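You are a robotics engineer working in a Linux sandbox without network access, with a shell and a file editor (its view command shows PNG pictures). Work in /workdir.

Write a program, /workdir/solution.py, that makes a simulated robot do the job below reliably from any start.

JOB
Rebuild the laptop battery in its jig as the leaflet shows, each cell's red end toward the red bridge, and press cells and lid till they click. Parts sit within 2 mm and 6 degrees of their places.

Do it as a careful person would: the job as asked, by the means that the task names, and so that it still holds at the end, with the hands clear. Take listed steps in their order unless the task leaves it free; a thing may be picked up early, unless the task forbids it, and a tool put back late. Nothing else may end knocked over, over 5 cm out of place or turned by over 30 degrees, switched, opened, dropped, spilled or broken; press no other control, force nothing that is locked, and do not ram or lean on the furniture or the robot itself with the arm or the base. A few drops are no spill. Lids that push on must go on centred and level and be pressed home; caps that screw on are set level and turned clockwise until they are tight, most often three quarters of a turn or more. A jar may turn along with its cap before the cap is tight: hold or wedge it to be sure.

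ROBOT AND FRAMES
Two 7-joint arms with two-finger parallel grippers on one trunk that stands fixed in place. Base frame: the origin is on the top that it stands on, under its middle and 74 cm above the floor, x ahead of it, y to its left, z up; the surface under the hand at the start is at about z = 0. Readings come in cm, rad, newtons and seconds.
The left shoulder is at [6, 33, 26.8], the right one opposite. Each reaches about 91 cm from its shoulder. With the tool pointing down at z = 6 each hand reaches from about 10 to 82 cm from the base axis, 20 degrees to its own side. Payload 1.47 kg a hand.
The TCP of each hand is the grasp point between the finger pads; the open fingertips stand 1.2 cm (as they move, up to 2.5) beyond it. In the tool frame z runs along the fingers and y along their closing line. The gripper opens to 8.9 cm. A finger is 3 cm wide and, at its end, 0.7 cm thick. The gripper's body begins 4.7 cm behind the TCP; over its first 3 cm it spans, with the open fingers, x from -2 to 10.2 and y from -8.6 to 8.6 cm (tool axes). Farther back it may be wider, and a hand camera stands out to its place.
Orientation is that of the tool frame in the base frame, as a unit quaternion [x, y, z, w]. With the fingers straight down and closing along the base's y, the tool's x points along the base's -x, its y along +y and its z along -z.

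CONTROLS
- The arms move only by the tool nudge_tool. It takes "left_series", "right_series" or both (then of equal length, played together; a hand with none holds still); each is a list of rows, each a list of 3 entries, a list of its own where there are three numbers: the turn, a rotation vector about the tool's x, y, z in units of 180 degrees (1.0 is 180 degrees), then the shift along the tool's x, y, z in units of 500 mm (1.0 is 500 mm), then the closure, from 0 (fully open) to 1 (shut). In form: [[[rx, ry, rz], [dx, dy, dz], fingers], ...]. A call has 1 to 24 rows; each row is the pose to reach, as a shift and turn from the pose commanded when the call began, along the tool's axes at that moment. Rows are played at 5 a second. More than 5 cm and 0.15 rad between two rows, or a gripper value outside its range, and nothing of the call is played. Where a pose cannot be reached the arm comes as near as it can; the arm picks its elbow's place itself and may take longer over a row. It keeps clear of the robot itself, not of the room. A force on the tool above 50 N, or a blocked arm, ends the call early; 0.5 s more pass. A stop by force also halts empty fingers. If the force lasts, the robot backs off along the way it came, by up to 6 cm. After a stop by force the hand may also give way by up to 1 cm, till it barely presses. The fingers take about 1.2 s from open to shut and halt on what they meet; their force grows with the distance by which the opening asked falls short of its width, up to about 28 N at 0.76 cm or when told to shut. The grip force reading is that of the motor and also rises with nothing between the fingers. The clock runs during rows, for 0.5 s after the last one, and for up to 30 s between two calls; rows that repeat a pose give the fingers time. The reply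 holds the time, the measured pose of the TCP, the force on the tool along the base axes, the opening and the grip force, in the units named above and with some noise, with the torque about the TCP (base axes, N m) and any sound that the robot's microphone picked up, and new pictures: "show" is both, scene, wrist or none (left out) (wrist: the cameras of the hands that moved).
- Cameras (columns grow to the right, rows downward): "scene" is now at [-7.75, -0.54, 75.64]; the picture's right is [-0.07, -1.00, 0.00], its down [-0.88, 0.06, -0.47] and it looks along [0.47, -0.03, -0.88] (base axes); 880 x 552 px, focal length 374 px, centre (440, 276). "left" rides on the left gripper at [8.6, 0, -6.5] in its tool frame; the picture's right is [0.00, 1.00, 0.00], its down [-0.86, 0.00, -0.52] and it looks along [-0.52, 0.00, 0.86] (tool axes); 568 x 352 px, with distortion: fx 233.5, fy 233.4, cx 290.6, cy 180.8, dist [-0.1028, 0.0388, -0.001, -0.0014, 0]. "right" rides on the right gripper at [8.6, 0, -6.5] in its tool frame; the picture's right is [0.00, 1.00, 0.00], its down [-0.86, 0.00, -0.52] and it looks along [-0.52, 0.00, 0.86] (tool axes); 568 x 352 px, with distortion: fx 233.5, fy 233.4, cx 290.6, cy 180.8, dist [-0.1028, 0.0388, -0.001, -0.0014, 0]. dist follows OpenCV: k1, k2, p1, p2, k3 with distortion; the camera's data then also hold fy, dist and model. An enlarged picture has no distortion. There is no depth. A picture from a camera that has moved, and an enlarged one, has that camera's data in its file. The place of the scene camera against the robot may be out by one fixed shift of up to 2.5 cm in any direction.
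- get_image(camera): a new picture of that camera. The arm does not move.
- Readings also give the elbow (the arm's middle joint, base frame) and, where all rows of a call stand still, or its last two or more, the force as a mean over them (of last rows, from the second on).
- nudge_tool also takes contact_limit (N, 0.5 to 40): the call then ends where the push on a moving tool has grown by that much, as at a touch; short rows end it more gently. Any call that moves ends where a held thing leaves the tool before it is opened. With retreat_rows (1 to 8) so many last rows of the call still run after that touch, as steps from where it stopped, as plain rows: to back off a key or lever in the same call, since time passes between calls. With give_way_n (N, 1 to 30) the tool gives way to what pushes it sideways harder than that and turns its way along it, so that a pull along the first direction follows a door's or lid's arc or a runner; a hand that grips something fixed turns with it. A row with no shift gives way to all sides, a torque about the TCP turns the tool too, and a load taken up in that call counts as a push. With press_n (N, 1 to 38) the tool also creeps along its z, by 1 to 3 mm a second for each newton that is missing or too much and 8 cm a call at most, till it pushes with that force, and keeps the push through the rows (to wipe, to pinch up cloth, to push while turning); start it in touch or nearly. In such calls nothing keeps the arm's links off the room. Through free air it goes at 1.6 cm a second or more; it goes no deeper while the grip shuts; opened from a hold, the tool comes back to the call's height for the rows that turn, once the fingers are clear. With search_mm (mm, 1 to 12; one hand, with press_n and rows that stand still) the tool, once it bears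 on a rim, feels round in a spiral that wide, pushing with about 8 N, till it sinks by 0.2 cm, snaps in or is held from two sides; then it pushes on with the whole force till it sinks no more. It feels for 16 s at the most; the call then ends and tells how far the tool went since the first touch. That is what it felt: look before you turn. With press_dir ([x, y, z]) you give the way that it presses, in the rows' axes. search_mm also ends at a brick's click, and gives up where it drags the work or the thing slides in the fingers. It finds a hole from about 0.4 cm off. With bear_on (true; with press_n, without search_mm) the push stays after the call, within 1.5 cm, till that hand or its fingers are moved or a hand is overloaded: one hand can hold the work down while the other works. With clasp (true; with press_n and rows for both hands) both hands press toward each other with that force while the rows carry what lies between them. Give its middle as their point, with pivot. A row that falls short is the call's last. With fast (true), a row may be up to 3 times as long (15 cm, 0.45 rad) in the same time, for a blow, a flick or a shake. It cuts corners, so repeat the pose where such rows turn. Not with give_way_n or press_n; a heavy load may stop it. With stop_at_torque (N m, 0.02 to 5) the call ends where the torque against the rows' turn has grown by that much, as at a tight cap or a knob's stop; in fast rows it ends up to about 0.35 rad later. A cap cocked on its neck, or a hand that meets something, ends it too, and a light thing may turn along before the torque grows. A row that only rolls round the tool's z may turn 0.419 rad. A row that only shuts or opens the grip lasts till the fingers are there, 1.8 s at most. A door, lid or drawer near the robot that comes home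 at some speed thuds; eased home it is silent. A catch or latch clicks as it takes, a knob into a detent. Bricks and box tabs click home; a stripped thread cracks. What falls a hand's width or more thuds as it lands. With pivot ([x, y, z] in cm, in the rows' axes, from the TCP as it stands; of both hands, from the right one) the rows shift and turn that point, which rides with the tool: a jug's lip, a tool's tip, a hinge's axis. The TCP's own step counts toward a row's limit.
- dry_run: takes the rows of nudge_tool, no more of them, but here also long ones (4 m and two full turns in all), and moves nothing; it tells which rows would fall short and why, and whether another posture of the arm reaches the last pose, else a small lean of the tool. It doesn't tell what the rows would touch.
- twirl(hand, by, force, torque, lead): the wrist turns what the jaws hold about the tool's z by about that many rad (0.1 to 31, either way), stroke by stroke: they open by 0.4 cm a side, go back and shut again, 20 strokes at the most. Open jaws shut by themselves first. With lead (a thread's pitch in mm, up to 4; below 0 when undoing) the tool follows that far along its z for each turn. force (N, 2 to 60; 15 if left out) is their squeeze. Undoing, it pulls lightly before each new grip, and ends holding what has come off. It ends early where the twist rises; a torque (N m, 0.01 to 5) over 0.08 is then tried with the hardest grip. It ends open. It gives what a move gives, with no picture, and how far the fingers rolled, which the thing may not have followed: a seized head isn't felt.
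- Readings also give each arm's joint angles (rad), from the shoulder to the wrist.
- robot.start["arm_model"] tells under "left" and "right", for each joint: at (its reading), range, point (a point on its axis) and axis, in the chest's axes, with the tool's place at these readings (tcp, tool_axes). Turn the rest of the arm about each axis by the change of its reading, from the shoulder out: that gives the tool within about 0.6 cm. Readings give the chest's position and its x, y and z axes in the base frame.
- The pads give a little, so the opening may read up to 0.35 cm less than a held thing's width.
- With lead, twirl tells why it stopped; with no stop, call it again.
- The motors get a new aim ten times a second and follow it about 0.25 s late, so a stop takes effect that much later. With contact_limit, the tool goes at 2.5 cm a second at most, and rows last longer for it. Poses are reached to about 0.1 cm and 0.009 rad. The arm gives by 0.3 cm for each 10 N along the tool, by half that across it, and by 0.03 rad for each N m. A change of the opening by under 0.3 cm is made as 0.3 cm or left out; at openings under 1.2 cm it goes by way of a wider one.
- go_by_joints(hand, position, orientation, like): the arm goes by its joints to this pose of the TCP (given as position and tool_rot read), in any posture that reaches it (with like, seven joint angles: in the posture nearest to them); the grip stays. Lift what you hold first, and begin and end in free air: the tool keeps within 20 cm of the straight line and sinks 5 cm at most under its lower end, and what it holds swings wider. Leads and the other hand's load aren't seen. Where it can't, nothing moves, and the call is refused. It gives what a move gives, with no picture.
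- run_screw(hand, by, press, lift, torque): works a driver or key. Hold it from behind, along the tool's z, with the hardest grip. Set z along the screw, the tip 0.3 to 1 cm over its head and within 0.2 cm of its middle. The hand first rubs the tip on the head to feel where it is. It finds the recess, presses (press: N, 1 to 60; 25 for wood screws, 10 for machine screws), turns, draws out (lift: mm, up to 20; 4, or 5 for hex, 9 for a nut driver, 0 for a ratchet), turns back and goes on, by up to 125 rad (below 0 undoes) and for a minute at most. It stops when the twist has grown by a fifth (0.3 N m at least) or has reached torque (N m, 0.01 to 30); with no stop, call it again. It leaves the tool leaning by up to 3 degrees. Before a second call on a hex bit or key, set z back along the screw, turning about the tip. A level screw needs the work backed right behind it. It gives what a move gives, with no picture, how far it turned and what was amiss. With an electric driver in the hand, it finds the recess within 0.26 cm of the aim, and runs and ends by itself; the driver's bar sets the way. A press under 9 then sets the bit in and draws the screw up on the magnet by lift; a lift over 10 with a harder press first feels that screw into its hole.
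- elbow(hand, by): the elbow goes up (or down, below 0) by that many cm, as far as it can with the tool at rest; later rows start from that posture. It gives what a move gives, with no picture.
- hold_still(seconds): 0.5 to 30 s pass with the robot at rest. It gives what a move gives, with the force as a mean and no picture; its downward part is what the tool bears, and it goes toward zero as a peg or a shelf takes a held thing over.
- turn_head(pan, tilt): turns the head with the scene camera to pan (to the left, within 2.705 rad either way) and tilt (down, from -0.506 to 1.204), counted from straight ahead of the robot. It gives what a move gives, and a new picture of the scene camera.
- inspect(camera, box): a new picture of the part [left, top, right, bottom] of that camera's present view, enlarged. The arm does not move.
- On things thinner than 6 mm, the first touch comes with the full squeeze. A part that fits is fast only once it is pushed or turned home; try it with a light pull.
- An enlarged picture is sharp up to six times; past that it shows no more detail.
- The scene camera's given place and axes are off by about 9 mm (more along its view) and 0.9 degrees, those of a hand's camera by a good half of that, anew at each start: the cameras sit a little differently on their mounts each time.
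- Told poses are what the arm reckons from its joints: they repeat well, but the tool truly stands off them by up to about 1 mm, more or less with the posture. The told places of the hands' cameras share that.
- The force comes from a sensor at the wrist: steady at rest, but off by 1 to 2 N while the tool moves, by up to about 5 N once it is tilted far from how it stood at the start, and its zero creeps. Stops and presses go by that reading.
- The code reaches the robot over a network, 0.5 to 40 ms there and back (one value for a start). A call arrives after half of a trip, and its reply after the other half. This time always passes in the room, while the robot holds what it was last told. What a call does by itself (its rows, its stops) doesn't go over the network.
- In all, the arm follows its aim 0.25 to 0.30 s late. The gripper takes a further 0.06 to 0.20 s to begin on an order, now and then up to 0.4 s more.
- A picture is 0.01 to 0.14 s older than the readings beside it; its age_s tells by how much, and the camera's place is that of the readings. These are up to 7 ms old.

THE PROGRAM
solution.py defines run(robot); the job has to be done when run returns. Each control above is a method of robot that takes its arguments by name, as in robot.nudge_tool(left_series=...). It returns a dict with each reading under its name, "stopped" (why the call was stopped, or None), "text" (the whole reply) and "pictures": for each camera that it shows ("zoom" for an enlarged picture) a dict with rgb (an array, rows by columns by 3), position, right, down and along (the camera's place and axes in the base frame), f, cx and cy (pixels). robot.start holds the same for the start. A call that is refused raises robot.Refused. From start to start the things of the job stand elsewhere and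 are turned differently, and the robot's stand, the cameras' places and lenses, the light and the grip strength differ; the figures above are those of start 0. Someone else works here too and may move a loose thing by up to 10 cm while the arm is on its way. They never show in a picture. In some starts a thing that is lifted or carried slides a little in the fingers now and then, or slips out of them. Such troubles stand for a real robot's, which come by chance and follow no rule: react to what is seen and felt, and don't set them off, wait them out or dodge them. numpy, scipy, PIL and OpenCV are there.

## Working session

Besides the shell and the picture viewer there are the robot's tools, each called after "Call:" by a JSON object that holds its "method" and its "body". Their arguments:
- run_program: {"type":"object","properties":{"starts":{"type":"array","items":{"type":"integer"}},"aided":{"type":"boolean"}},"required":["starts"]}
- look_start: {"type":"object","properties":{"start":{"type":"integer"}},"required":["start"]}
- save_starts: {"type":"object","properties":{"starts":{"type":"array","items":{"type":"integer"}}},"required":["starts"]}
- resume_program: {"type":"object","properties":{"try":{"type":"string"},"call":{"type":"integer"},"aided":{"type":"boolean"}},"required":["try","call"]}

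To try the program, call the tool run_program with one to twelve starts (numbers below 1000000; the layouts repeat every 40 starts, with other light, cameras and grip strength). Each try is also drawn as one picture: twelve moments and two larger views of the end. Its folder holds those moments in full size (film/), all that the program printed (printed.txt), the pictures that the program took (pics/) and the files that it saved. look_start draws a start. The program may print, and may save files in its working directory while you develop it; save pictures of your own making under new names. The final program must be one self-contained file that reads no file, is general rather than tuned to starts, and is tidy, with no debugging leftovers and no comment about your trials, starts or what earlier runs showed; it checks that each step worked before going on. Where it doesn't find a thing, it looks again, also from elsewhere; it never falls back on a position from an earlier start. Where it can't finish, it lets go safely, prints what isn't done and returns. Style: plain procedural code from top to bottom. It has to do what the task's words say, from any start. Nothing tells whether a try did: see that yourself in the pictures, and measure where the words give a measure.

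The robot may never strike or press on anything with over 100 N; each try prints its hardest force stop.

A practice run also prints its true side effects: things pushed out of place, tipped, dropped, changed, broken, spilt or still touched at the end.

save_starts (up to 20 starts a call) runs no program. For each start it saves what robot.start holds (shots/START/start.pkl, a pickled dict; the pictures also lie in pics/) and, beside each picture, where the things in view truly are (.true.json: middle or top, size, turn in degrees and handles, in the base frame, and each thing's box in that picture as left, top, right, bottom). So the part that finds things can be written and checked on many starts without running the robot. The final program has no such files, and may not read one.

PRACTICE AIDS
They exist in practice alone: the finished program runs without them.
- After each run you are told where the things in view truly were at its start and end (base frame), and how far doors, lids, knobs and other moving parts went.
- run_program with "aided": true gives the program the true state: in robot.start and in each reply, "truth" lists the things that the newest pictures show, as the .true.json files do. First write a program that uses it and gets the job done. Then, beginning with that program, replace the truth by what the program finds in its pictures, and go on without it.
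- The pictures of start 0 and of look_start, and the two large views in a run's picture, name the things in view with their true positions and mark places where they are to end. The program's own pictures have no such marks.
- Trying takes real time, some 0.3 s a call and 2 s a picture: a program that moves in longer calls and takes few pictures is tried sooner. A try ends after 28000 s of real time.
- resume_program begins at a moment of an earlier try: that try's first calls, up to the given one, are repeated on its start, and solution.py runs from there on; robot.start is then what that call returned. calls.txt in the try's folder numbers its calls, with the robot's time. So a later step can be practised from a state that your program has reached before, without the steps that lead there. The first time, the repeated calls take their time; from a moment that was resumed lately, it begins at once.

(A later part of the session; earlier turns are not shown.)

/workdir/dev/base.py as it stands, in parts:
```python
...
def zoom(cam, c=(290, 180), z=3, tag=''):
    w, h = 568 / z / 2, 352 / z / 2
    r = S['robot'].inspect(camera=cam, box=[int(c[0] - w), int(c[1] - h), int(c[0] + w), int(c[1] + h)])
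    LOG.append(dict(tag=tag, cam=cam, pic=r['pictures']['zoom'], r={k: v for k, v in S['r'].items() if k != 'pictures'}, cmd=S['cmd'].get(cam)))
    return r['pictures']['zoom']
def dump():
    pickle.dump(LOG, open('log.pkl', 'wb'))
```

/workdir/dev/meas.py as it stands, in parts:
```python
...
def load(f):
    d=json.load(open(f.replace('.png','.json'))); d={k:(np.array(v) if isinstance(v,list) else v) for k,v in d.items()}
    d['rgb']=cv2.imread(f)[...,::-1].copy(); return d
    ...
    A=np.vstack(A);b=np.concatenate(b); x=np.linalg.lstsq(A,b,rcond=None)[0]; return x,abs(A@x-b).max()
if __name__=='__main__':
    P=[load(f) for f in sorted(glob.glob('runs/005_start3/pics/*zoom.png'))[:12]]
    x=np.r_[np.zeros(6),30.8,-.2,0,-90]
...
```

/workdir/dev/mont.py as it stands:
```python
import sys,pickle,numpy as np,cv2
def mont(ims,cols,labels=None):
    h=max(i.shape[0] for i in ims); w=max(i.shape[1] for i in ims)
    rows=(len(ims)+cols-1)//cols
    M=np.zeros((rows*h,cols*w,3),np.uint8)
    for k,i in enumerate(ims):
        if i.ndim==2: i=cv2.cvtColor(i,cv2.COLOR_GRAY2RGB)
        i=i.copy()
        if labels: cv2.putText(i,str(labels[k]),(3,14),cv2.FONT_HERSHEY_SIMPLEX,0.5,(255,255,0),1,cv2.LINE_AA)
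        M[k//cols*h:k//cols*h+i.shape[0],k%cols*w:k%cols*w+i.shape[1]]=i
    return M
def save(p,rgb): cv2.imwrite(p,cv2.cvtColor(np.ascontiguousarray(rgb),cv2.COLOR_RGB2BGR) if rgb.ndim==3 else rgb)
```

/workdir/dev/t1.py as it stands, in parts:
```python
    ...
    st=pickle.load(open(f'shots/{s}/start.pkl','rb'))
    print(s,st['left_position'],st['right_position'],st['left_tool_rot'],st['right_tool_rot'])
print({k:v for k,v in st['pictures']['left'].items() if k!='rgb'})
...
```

View /workdir/view/a.png

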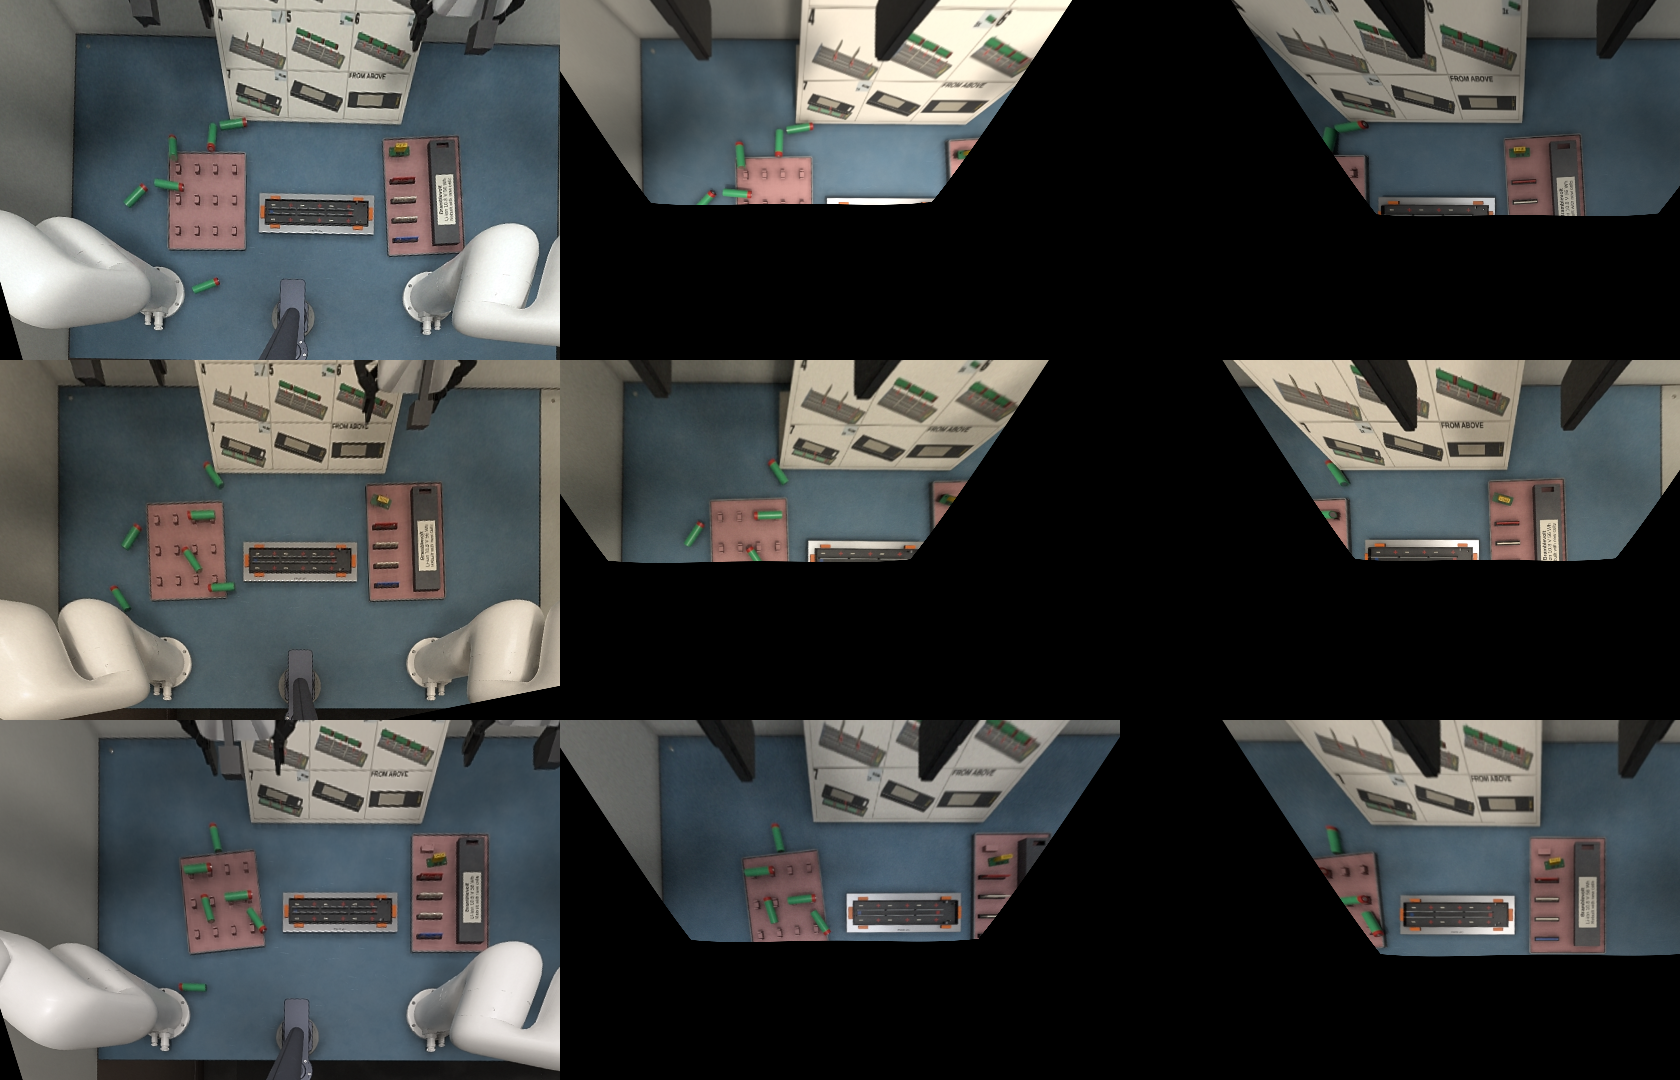

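```bash
cd /workdir && cat > dev/t2.py <<'E'
import sys; sys.path.insert(0,'/workdir/dev')
from meas import *
out=[]
for s in range(40):
    st=pickle.load(open(f'shots/{s}/start.pkl','rb'))
    row=[]
    for c in ('scene','left','right'):
        im=cv2.GaussianBlur(st['pictures'][c]['rgb'].astype(np.float32),(0,0),1.)
        L=np.log(im+4)
        m=(L[...,2]-L[...,0]>.25)&(L[...,1]-L[...,0]>.1)&(im[...,2]>40)
        mat=np.median(im[m],0); l=np.median(L[m],0)
        L=L-l+l[1]+np.array([-.33,0,.17])
        pk=(L[...,0]-L[...,1]>.2)&(L[...,0]-L[...,1]<.6)&(abs(L[...,1]-L[...,2])<.2)&(im[...,0]>60)
        pink=np.median(L[pk],0)
        w=im[...,1]>np.percentile(im[...,1],93); wh=np.median(L[w],0)
        noise=(st['pictures'][c]['rgb']-im)[m].std(0)[1]
        row+= [mat[1],l[0]-l[1],l[2]-l[1],pink[0]-pink[1],pink[2]-pink[1],np.exp(pink[1]-l[1]),wh[0]-wh[1],wh[2]-wh[1],np.exp(wh[1]-l[1]),noise]
    out.append(row)
out=np.array(out).reshape(40,3,-1)
print('matG, mat r-g, b-g | pink r-g b-g rel | white r-g b-g rel | noise')
for c in range(3):
    print(np.percentile(out[:,c],[0,10,50,90,100],axis=0))
E
python3 dev/t2.py
```

```text
matG, mat r-g, b-g | pink r-g b-g rel | white r-g b-g rel | noise
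[[ 76.726  -0.284   0.01    0.208  -0.005   0.737  -0.14   -0.003   2.26    1.016]
 [ 79.621  -0.256   0.075   0.213   0.009   0.758  -0.131   0.018   2.436   1.34 ]
 [ 89.974  -0.227   0.109   0.251   0.02    0.898  -0.098   0.036   2.532   1.953]
 [ 99.151  -0.191   0.164   0.269   0.035   1.09   -0.081   0.068   2.813   2.753]
 [110.432  -0.173   0.194   0.286   0.064   1.348  -0.032   0.085   2.883   5.007]]
[[ 70.812  -0.309   0.05    0.206   0.021   0.835  -0.113  -0.02    2.076   0.697]
 [ 77.701  -0.266   0.072   0.209   0.026   0.971  -0.079  -0.016   2.107   0.861]
 [ 89.509  -0.24    0.105   0.212   0.035   1.078  -0.067  -0.008   2.231   1.465]
 [ 98.544  -0.203   0.169   0.232   0.045   1.186  -0.058   0.002   2.336   1.918]
 [112.877  -0.181   0.186   0.282   0.051   1.321  -0.052   0.016   2.432   2.495]]
[[ 69.312  -0.389   0.06    0.206  -0.003   0.644  -0.087  -0.024   1.969   0.645]
 [ 79.673  -0.27    0.081   0.209   0.004   0.691  -0.081  -0.023   2.013   0.88 ]
 [ 91.846  -0.219   0.119   0.271   0.018   0.828  -0.074  -0.018   2.078   1.197]
 [102.762  -0.193   0.165   0.376   0.028   1.058  -0.064  -0.013   2.183   1.76 ]
 [114.452  -0.167   0.224   0.426   0.034   1.314  -0.054  -0.009   2.358   3.486]]
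```

```bash
mkdir -p /workdir/src && cd /workdir && cat > src/a_geo.py <<'E'
"""Rebuilds the laptop battery in its jig: board, four bridges, six cells, lid.

Lengths are in cm and poses are 4 x 4 matrices in the robot's base frame.
The jig's x runs along the shell toward the red end and its y toward the far row.
"""
from itertools import product
from types import SimpleNamespace as Record

import cv2
import numpy as np
from numpy.linalg import inv, norm
from scipy.spatial.transform import Rotation

now = Record()  # what is known of the robot and the bench at present


class Trouble(Exception):
    """A step did not work."""


# ---------------------------------------------------------------- geometry

def frame(place=(0, 0, 0), axes=np.eye(3)):
    pose = np.eye(4)
    pose[:3, :3], pose[:3, 3] = axes, place
    return pose


def shift(x, y, z):
    return frame((x, y, z))


def turn(axis, degrees):
    return frame(axes=Rotation.from_euler(axis, degrees, degrees=True).as_matrix())


def twist(step):
    """The pose for six numbers: a shift and a rotation vector."""
    return frame(step[:3], Rotation.from_rotvec(step[3:]).as_matrix())


def between(start, end):
    """The six numbers that lead from one pose to another, in the axes of the first."""
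    step = inv(start) @ end
    return np.r_[step[:3, 3], Rotation.from_matrix(step[:3, :3]).as_rotvec()]


def put(pose, points):
    return np.asarray(points, float) @ pose[:3, :3].T + pose[:3, 3]


def unit(vectors):
    return vectors / np.maximum(norm(vectors, axis=-1, keepdims=True), 1e-9)


def heading(vector):
    return np.degrees(np.arctan2(vector[1], vector[0]))


def box(xs, ys, zs):
    return np.array(list(product(xs, ys, zs)), float)


def rod(radius, xs):
    around = np.linspace(0, 2 * np.pi, 32, endpoint=False)
    return np.array([(x, radius * np.cos(a), radius * np.sin(a)) for x in xs for a in around])


DOWN = turn('y', 180)

E
cat > src/b_parts.py <<'E'
# ---------------------------------------------------------------- the things
# A shape is a list of convex pieces (colour, corners) about the thing's middle, as it sits in the jig.

ROWS = (1.75, -1.75)
FLOOR = 1.55
CLAMPS = ([('orange', box((x - 1.2, x + 1.2), (y - .5, y + .5), (1.4, 1.9))) for x in (-10, 10) for y in (-3.53, 3.53)]
          + [('orange', box((x - .5, x + .5), (-1.5, 1.5), (1.4, 1.9))) for x in (-13.03, 13.03)])
MARKS = ([('red', box((x - a, x + a), (y - b, y + b), [FLOOR]))
          for x in (7.7, .7, -6.3) for y in ROWS for a, b in ((.45, .1), (.1, .45))]
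         + [('white', box((x - .45, x + .45), (y - .1, y + .1), [FLOOR])) for x in (3.5, -3.5, -10.5) for y in ROWS])
WALLS = ([box((-12.3, 12.3), (y, 1.04 * y), (FLOOR, 2.6)) for y in (-2.7, 2.7)]
         + [box((x, 1.01 * x), (-2.8, 2.8), (FLOOR, 2.6)) for x in (-12.2, 12.2)]
         + [box((-12.5, 12.5), (y, 1.07 * y), (1.4, 2)) for y in (-2.8, 2.8)]
         + [box((x, 1.016 * x), (-3, 3), (1.4, 2)) for x in (-12.3, 12.3)]
         + [box((-12.2, 8.9), (y, 1.6 * y), (FLOOR, 2.45)) for y in (-.5, .5)])

BOARD = [('green', np.r_[box((-1.05, 1.05), (-2.3, 2.3), (-.95, -.79)), box((-.9, .9), (-2.45, 2.45), (-.95, -.79))]),
         ('yellow', box((-.15, .75), (-1.3, 1.3), (-.79, .95)))]
PLATE = np.r_[box((-.2, .2), (-2.65, 2.65), (-.925, .475)), box((-.1, .1), (-2.65, 2.65), [.925])]
CELL = [('green', rod(.92, (-3.25, 2.35))), ('red', rod(.92, (2.35, 3.25)))]
LID = [('white', box((-8, 4), (-2.1, 2.1), [.85]))]

E
cat > src/d_see.py <<'E'
# ---------------------------------------------------------------- seeing

def likeness(rgb, colour):
    """How much each pixel has the colour, from 0 to 1. Ratios of channels keep shadows out of it."""
    r, g, b = np.moveaxis(np.log(rgb + 6), -1, 0)
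    value, low, high = {
        'green': (g - np.maximum(r, b), .03, .25),
        'red': (r - np.maximum(g, b) - np.maximum(g - b - .2, 0), .38, .68),
        'yellow': (g - b - 2 * np.maximum(r - g - .3, 0) - 2 * np.maximum(g - r, 0), .25, .6),
        'orange': (np.minimum(r - g, g - b), .15, .45),
        'blue': (b - g, .3, .55),
        'white': (g - 2 * np.maximum(abs(r - g) - .1, 0) - 2 * np.maximum(b - g - .05, 0), 3.9, 5.4),
    }[colour]
    return np.clip((value - low) / (high - low), 0, 1)


def project(view, points):
    """Pixels of points that are given in the camera's axes."""
    return view.f * points[..., :2] / np.maximum(points[..., 2:], .1) + view.centre


def sample(view, pixels):
    return cv2.remap(view.rgb, pixels.astype(np.float32), None, cv2.INTER_LINEAR, borderMode=cv2.BORDER_REPLICATE)


def hidden(view, points, screens):
    """Which points lie behind one of the screens: (pose, boxes)."""
    behind = np.zeros(len(points), bool)
    for pose, boxes in screens:
        low, high = np.min(boxes, 1)[:, None] - .04, np.max(boxes, 1)[:, None] + .04
        eye = put(inv(pose), view.pose[:3, 3])
        rays = put(inv(pose), points) - eye + 1e-9
        near, far = np.sort([(low - eye) / rays, (high - eye) / rays], 0)
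        behind |= ((near.max(2) < far.min(2)) & (near.max(2) < 1) & (far.min(2) > 0)).any(0)
    return behind


def outline(view, corners):
    """Points all round a convex piece as the camera sees it, with the outward direction in the picture."""
    pixels = project(view, corners)
    first = cv2.convexHull(pixels.astype(np.float32), returnPoints=False).ravel()
    second = np.roll(first, -1)
    counts = np.ceil(norm(corners[second] - corners[first], axis=1) / .2 - .01).astype(int)
    counts = np.maximum(counts, np.minimum(3, norm(pixels[second] - pixels[first], axis=1) // 4).astype(int))
    first, second = np.repeat(first, counts), np.repeat(second, counts)
    part = np.concatenate([(np.arange(n) + 1) / (n + 1) for n in counts])[:, None]
    return corners[first] * (1 - part) + corners[second] * part, unit(pixels[second] - pixels[first])[:, ::-1] * (1, -1)


def edges(view, shape, pose, reach, screens):
    """Looks for the colour's edge within reach of each visible outline point.

    Gives the points in the camera's axes, the normals of the planes of sight through the edges,
    and whether an edge was there at all.
    """
    found = []
    for colour, corners in shape:
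        points, out = outline(view, put(inv(view.pose) @ pose, corners))
        pixels = project(view, points)
        inside = ((pixels > 3) & (pixels < np.array(view.rgb.shape[1::-1]) - 4)).all(1) & (points[:, 2] > 1)
        keep = inside & ~hidden(view, put(view.pose, points), screens)
        if not keep.any():
            continue
        points, out, pixels = points[keep], out[keep], pixels[keep]
        span = max(reach * view.f / points[:, 2].mean(), 2.5)
        pitch = max(span / 16, .8)
        steps = pitch * np.arange(-np.ceil(span / pitch) - 4, np.ceil(span / pitch) + 5)
        rgb = sample(view, pixels[:, None] + out[:, None] * steps[:, None])
        drop = cv2.filter2D(likeness(rgb, colour), -1, np.array([[1, 1, .5, 0, -.5, -1, -1]]) / 2.5)[:, 4:-4]
        best = (drop * (1 - .4 * abs(steps[4:-4]) / span)).argmax(1)
        rows, window = np.arange(len(best))[:, None], best[:, None] + np.arange(1, 8)
        change = ((rgb[rows, window + 1] - rgb[rows, window - 1]) ** 2).sum(2) * np.hanning(11)[2:-2] + 1e-6
        offset = (change ** 2 * steps[window]).sum(1) / (change ** 2).sum(1)
        slope = (((pixels - view.centre) * out).sum(1) + offset) / view.f
        found.append(np.c_[points, unit(np.c_[out, -slope]), drop[rows[:, 0], best] > .28])
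    found = np.vstack(found + [np.zeros((0, 7))])
    return found[:, :3], found[:, 3:6], found[:, 6]


def fit(views, shape, guess, slack, reaches=(.6, .4, .25, .15, .1, .1), screens=(), mount=None):
    """Moves a shape until its outlines lie on the colour edges of the pictures.

    slack tells how far the guess may be out: three lengths and three angles in the thing's axes.
    Gives the pose and the share of the outline that is confirmed. With a mount (the camera's pose
    in the tool), that is adjusted too, in place.
    """
    pose, share = guess, 0
    stiffness = .05 / np.r_[slack, [1] * 3 + [.02] * 3 if mount is not None else [1e-6] * 6]
    for reach in reaches:
        slopes, misses, weights, grains = [], [], [], []
        for view in views:
            points, normals, there = edges(view, shape, pose, reach, list(screens) + view.screens)
            to_thing = inv(pose) @ view.pose
            turned = normals @ to_thing[:3, :3].T
            slopes.append(np.c_[turned, np.cross(put(to_thing, points), turned), -normals, -np.cross(points, normals)])
            misses.append((points * normals).sum(1))
            grains.append(points[:, 2] / view.f)
            weights.append(there)
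        slopes, misses, weights, grains = map(np.concatenate, (slopes, misses, weights, grains))
        if weights.sum() < 8:
            return guess, 0
        step, strayed = np.zeros(12), np.r_[between(guess, pose), np.zeros(6)]
        for scale in (1, .5, .25, .15):
            trust = weights / (1 + ((misses + slopes @ step) / np.maximum(scale * reach, grains / 2)) ** 2) ** 2
            step = -np.linalg.solve(slopes.T * trust @ slopes + np.diag(stiffness ** 2),
                                    slopes.T * trust @ misses + stiffness ** 2 * strayed)
        pose = pose @ twist(step[:6])
        share = np.mean(weights * (abs(misses + slopes @ step) < np.maximum(.06, 1.2 * grains)))
        if mount is not None:
            mount[:] = mount @ twist(step[6:])
            for view in views:
                view.pose = view.tool @ mount
    return pose, share

E
cat > dev/off.py <<'E'
"""offline helpers"""
import sys,glob,json,pickle,time
sys.path.insert(0,'/workdir/dev')
for f in sorted(glob.glob('/workdir/src/*.py')): exec(compile(open(f).read(),f,'exec'))
from mont import mont,save
np.set_printoptions(precision=3, suppress=True, linewidth=170)
MOUNT0=frame((8.63,0,-6.48),np.array([[0,1,0],[-.8561,0,-.5168],[-.5168,0,.8561]]).T)
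def mkview(d,rgb):
    pose=frame(d['position'],Rotation.from_matrix(np.array([d['right'],d['down'],d['along']]).T).as_matrix())
    return Record(rgb=rgb.astype(np.float32),pose=pose,tool=pose@inv(MOUNT0),f=d['f'],centre=np.array([d['cx'],d['cy']])-.5,screens=[])
def load(f): return mkview(json.load(open(f.replace('.png','.json'))),cv2.imread(f)[...,::-1])
def draw(view,shape,pose,screens=(),reach=.1,gain=1.3,up=1,im=None):
    if im is None: im=cv2.resize((255*(np.clip(view.rgb,0,255)/255)**(1/gain)).astype(np.uint8),None,fx=up,fy=up,interpolation=cv2.INTER_CUBIC)
    P,N,ok=edges(view,shape,pose,reach,list(screens)+view.screens)
    m=(P*N).sum(1)
    for p,o,e,z in zip(project(view,P),ok,m,P[:,2]):
        c=(255,0,255) if not o else (0,255,255) if abs(e)<max(.06,1.2*z/view.f) else (255,255,0)
        cv2.circle(im,tuple((((p+.5)*up-.5)*16).astype(int)),20,c,-1,cv2.LINE_AA,4)
    return im
def six(T): return np.r_[T[:3,3],Rotation.from_matrix(T[:3,:3]).as_euler('ZYX',degrees=True)]
E
cat > dev/t3.py <<'E'
exec(open('/workdir/dev/off.py').read())
V=[load(f) for f in sorted(glob.glob('runs/008_start4/pics/*zoom.png'))]
m=MOUNT0.copy(); J=shift(30.8,-5.2,0)@turn('z',-90)
t=time.time()
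J,s=fit(V[:6],CLAMPS+MARKS,J,[2,2,.3,.002,.002,.1],reaches=(1,1,.6,.4,.25,.15,.1,.1),screens=[(J,WALLS)],mount=m)
print(six(J),s,between(MOUNT0,m),time.time()-t)
J,s=fit(V[:6],CLAMPS+MARKS,J,[2,2,.3,.002,.002,.1],screens=[(J,WALLS)],mount=m)
print(six(J),s,between(MOUNT0,m))
for v in V: v.pose=v.tool@m
ims=[draw(v,CLAMPS+MARKS,J,[(J,WALLS)]) for v in V[:6]]
B,s=fit(V[6:9],BOARD,shift(46.7,-26.2,2.4),[1,1,1,.5,.5,.5]); print(six(B),s)
ims+=[draw(v,BOARD,B) for v in V[6:9]]
L,s=fit(V[9:13],LID,shift(36.4,-36.4,1.45),[1,1,1,.1,.1,.5]); print(six(L),s)
R,s=fit(V[13:16],[('red',PLATE)],shift(40,-26.7,1.6),[1,1,1,.1,.1,.5]); print(six(R),s)
C,s=fit(V[16:17],CELL,shift(13.6,24.3,.9)@turn('z',-57),[1,1,1,.01,.3,.5]); print(six(C),s)
ims+=[draw(V[9],LID,L),draw(V[13],[('red',PLATE)],R),draw(V[16],CELL,C)]
save('view/a.png',mont(ims,3))
pickle.dump(m,open('dev/m4.pkl','wb'))
E
python3 dev/t3.py
```

```text
[ 30.866  -5.125   0.048 -88.784   0.149  -0.013] 0.612427930813581 [-0.087  0.288 -1.196  0.001  0.004 -0.019] 0.43419337272644043
[ 30.865  -5.13    0.047 -88.835   0.194  -0.023] 0.6295060080106809 [-0.083  0.309 -1.194  0.002  0.004 -0.019]
[ 46.995 -25.983   2.636   1.028  -0.584  -0.599] 0.8653846153846154
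[ 36.53  -36.443   1.473   1.322  -0.436  -0.358] 0.764505119453925
[ 40.092 -26.603   1.728   1.543  -2.241  -0.232] 0.8190954773869347
[ 13.584  24.425   0.608 -55.622  -6.764  -0.083] 0.9191176470588235
```

View /workdir/view/a.png

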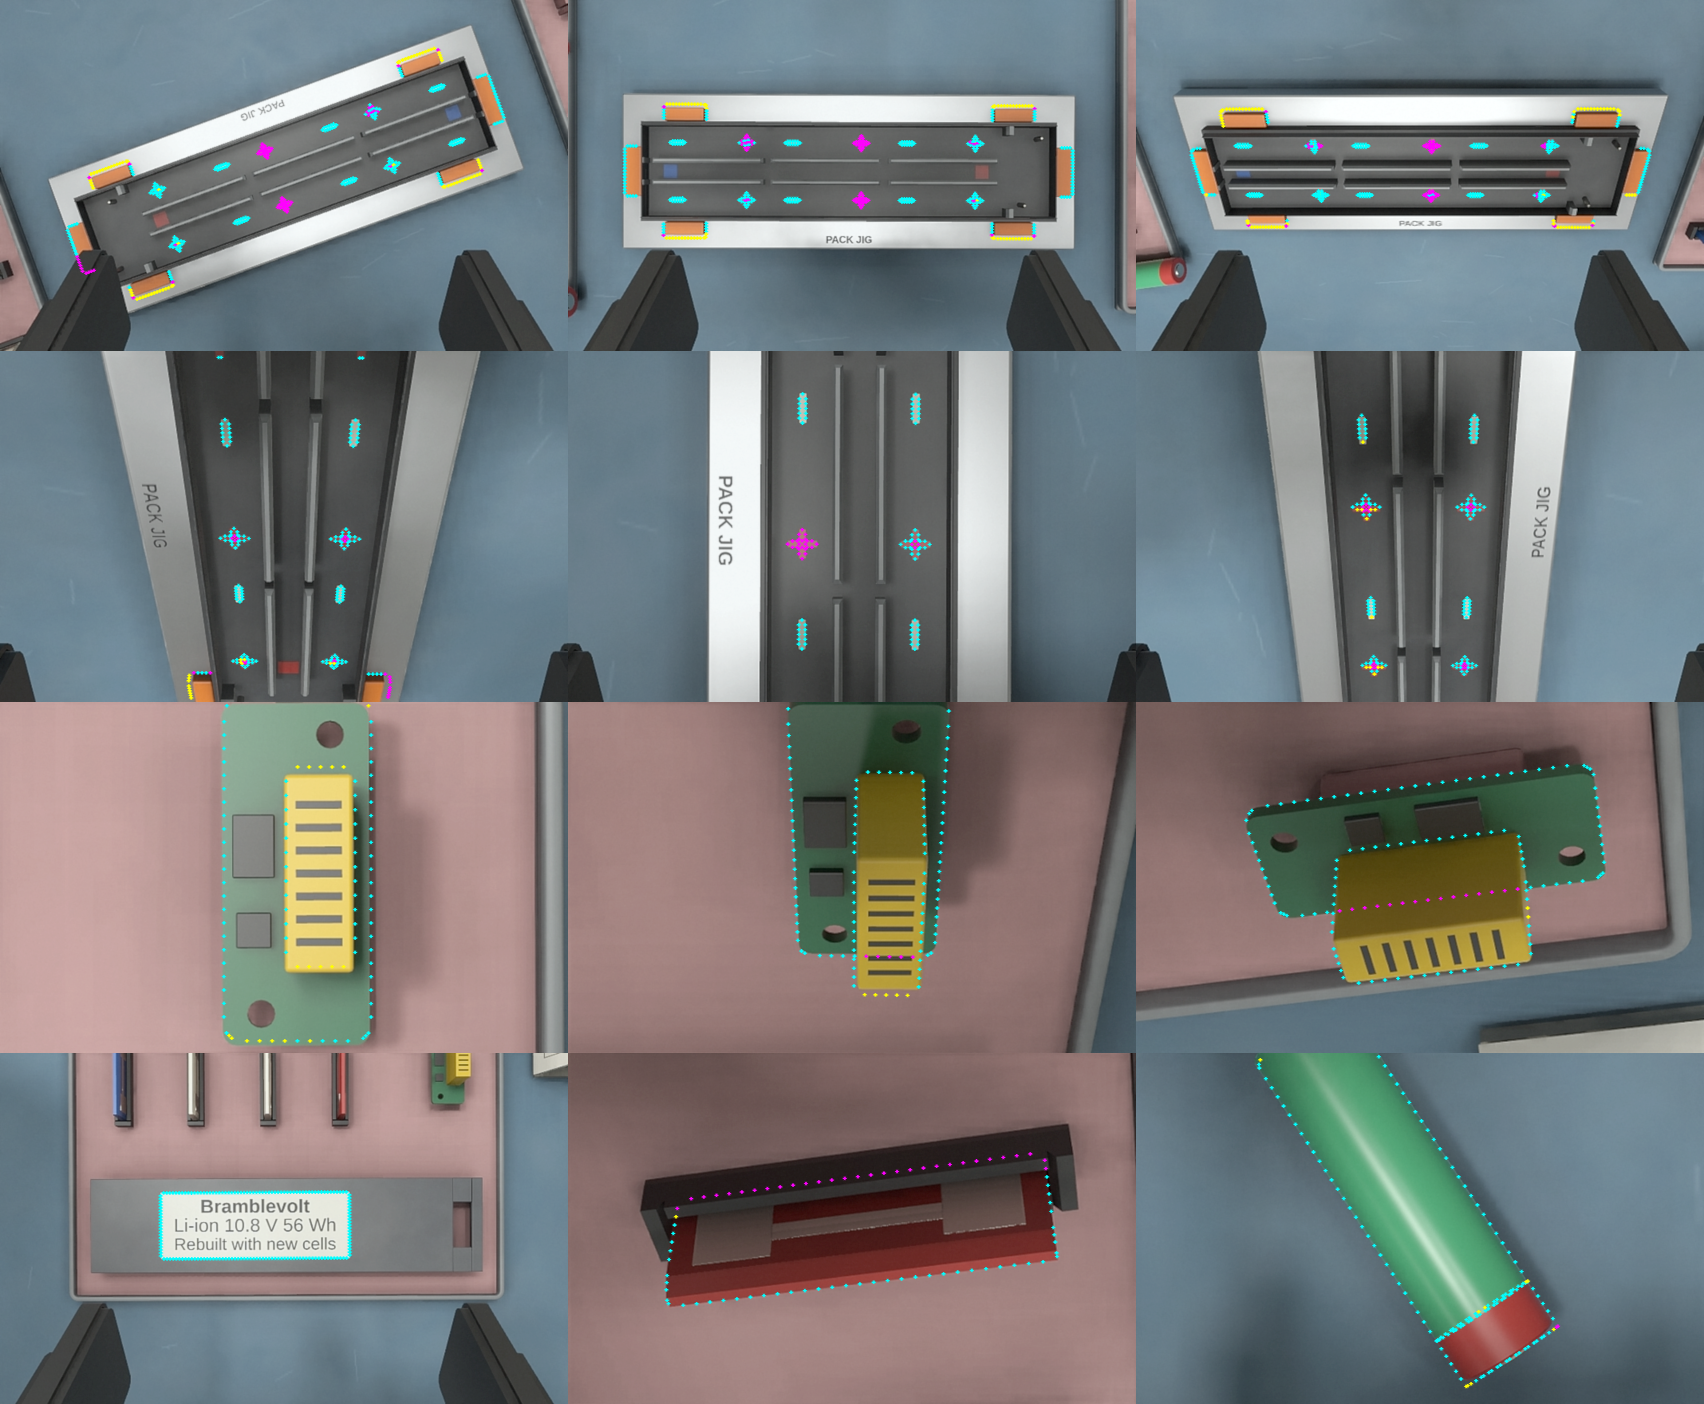

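```bash
cd /workdir && python3 - <<'E'
import re
s=open('src/d_see.py').read()
s=s.replace("""        'yellow':""","""        'pink': (r - np.maximum(g, b), .05, .35),
        'yellow':""")
open('src/d_see.py','w').write(s)
s=open('src/b_parts.py').read()
s=s.replace("MARKS = ([('red',","MARKS = ([('pink',")
open('src/b_parts.py','w').write(s)
E
cat > dev/t4.py <<'E'
exec(open('/workdir/dev/off.py').read())
from scipy.optimize import least_squares
def dims(items,make,x0,iters=3):
    """items: (view,pose,screens); each view's pose is free"""
    x=np.array(x0,float)
    for it in range(iters):
        A=[];b=[]
        for k,(v,T,sc) in enumerate(items):
            T,_=fit([v],make(x),T,[1,1,1,.05,.05,.05],reaches=(.3,.15,.1),screens=[(T,sc)] if sc else []); items[k]=(v,T,sc)
            P,N,ok=edges(v,make(x),T,.25 if it==0 else .1,[(T,sc)] if sc else [])
            to=inv(T)@v.pose; X=put(to,P); n=N@to[:3,:3].T; m=(P*N).sum(1)
            # sensitivity through the nearest corner of the shape
            c0=np.vstack([c for _,c in make(x)]); near=norm(X[:,None]-c0,axis=2)
            J=[]
            for i in range(len(x)):
                d=x.copy(); d[i]+=1e-3; dc=(np.vstack([c for _,c in make(d)])-c0)/1e-3
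                J.append((dc[near.argmin(1)]*n).sum(1))
            J=np.array(J).T; Jp=np.c_[n,np.cross(X,n)]
            w=ok/(1+(m/(.2 if it==0 else .03))**2)*v.f/P[:,2]/30
            J=J*w[:,None];Jp=Jp*w[:,None];m=m*w
            Pj=lambda y:y-Jp@np.linalg.lstsq(Jp,y,rcond=None)[0]
            A.append(Pj(J));b.append(Pj(m))
        A=np.vstack(A);b=np.concatenate(b)
        x-=np.linalg.solve(A.T@A+np.eye(len(x))*.05,A.T@b); print(x,b.std())
    return x
if __name__=='__main__':
  items=[]
  for run,n,sh in (('008_start4',6,(30.8,-5.2)),('005_start3',12,(30.8,-.2))):
    V=[load(f) for f in sorted(glob.glob(f'runs/{run}/pics/*zoom.png'))[:n]]
    m=MOUNT0.copy(); J=shift(*sh,0)@turn('z',-90)
    J,s=fit(V,CLAMPS+MARKS,J,[2,2,.3,.002,.002,.1],reaches=(1,1,.6,.4,.25,.15,.1,.1),screens=[(J,WALLS)],mount=m)
    print(six(J),s,between(MOUNT0,m))
    items+=[(v,J,WALLS) for v in V if edges(v,MARKS,J,.1,[(J,WALLS)])[2].sum()>150]
  print(len(items))
  def make(x):
    a,b,c,d,e,f,h=x
    return [('orange', box((s*a,s*b), (t*3.03,t*c), (1.4, h))) for s in (-1,1) for t in (-1,1)]+[('orange', box((s*12.53,s*d), (-e,e), (1.4, h))) for s in (-1,1)]+MARKS
  dims(items,make,[8.8,11.2,3.85,13.53,1.5,0,1.9],4)
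E
python3 dev/t4.py
```

```text
[ 30.868  -5.124   0.051 -88.778   0.118  -0.003] 0.6726804123711341 [-0.087  0.287 -1.187  0.001  0.004 -0.019]
[ 30.837  -0.068   0.133 -89.865  -0.012   0.029] 0.7377919320594479 [-0.046  0.176  0.101 -0.    -0.005 -0.008]
4
[ 8.821 11.146  3.835 13.531  1.486  0.     1.817] 0.018863537894860213
[ 8.817 11.151  3.839 13.553  1.493  0.     1.8  ] 0.003995980540800675
[ 8.815 11.162  3.845 13.572  1.496  0.     1.776] 0.003824295250602579
[ 8.815 11.169  3.848 13.581  1.497  0.     1.763] 0.00383152018232523
```

```bash
cd /workdir && cat > dev/t5.py <<'E'
__name__='x'
exec(open('/workdir/dev/t4.py').read())
items=[]
L=pickle.load(open('runs/007_start32/log.pkl','rb'))
sets=[([load(f) for f in sorted(glob.glob(f'runs/{run}/pics/*zoom.png'))[:n]],sh) for run,n,sh in (('008_start4',6,(30.8,-5.2)),('005_start3',12,(30.8,-.2)))]
sets+=[([mkview(e['pic'],e['pic']['rgb']) for e in L if e['cam']==h and e['tag']==''],(30.8,4.8)) for h in ('left','right')]
for V,sh in sets:
    m=MOUNT0.copy(); J=shift(*sh,0)@turn('z',-90)
    J,s=fit(V,CLAMPS+MARKS,J,[2,2,.3,.002,.002,.1],reaches=(1,1,.6,.4,.25,.15,.1,.1),screens=[(J,WALLS)],mount=m)
    print(six(J),s,between(MOUNT0,m))
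    items+=[(v,J,WALLS) for v in V if edges(v,MARKS,J,.15,[(J,WALLS)])[2].sum()>60]
print(len(items))
def make(x):
    a,b,c,d,e,h,lo,cw,cl,bw,bl=x
    return ([('orange', box((s*a,s*b), (t*3.03,t*c), (lo, h))) for s in (-1,1) for t in (-1,1)]+[('orange', box((s*12.53,s*d), (-e,e), (lo, h))) for s in (-1,1)]
     +[('pink', box((x - a, x + a), (y - b, y + b), [FLOOR])) for x in (7.7, .7, -6.3) for y in ROWS for a, b in ((cl, cw), (cw, cl))]
     +[('white', box((x - bl, x + bl), (y - bw, y + bw), [FLOOR])) for x in (3.5, -3.5, -10.5) for y in ROWS])
x=dims(items,make,[8.8,11.2,3.83,13.53,1.5,1.9,1.4,.1,.45,.1,.45],4)
it=sorted(items,key=lambda i:-edges(i[0],CLAMPS,i[1],.15,[])[2].sum()*i[0].f**2)[:4]
save('view/a.png',mont([draw(v,make(x),T,[(T,WALLS)],up=1.5) for v,T,_ in it],2))
E
python3 dev/t5.py
```

```text
[ 30.868  -5.124   0.051 -88.778   0.118  -0.003] 0.6726804123711341 [-0.087  0.287 -1.187  0.001  0.004 -0.019]
[ 30.837  -0.068   0.133 -89.865  -0.012   0.029] 0.7377919320594479 [-0.046  0.176  0.101 -0.    -0.005 -0.008]
[ 30.775   4.795  -0.082 -89.898  -0.016  -0.014] 0.5801709401709402 [ 0.409  0.229 -0.535  0.003  0.006  0.002]
[ 30.825   4.849   0.117 -90.008   0.151  -0.005] 0.6297297297297297 [0.11  0.345 0.572 0.002 0.001 0.009]
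43
[ 8.827 11.169  3.838 13.537  1.479  1.776  1.376  0.114  0.466  0.108  0.458] 0.026427622237371523
[ 8.823 11.174  3.841 13.544  1.484  1.764  1.362  0.111  0.461  0.108  0.459] 0.006206983055947425
[ 8.823 11.175  3.841 13.544  1.484  1.764  1.358  0.111  0.46   0.109  0.459] 0.005680794037602115
[ 8.822 11.175  3.841 13.545  1.485  1.764  1.357  0.111  0.46   0.109  0.459] 0.005612200860907121
```

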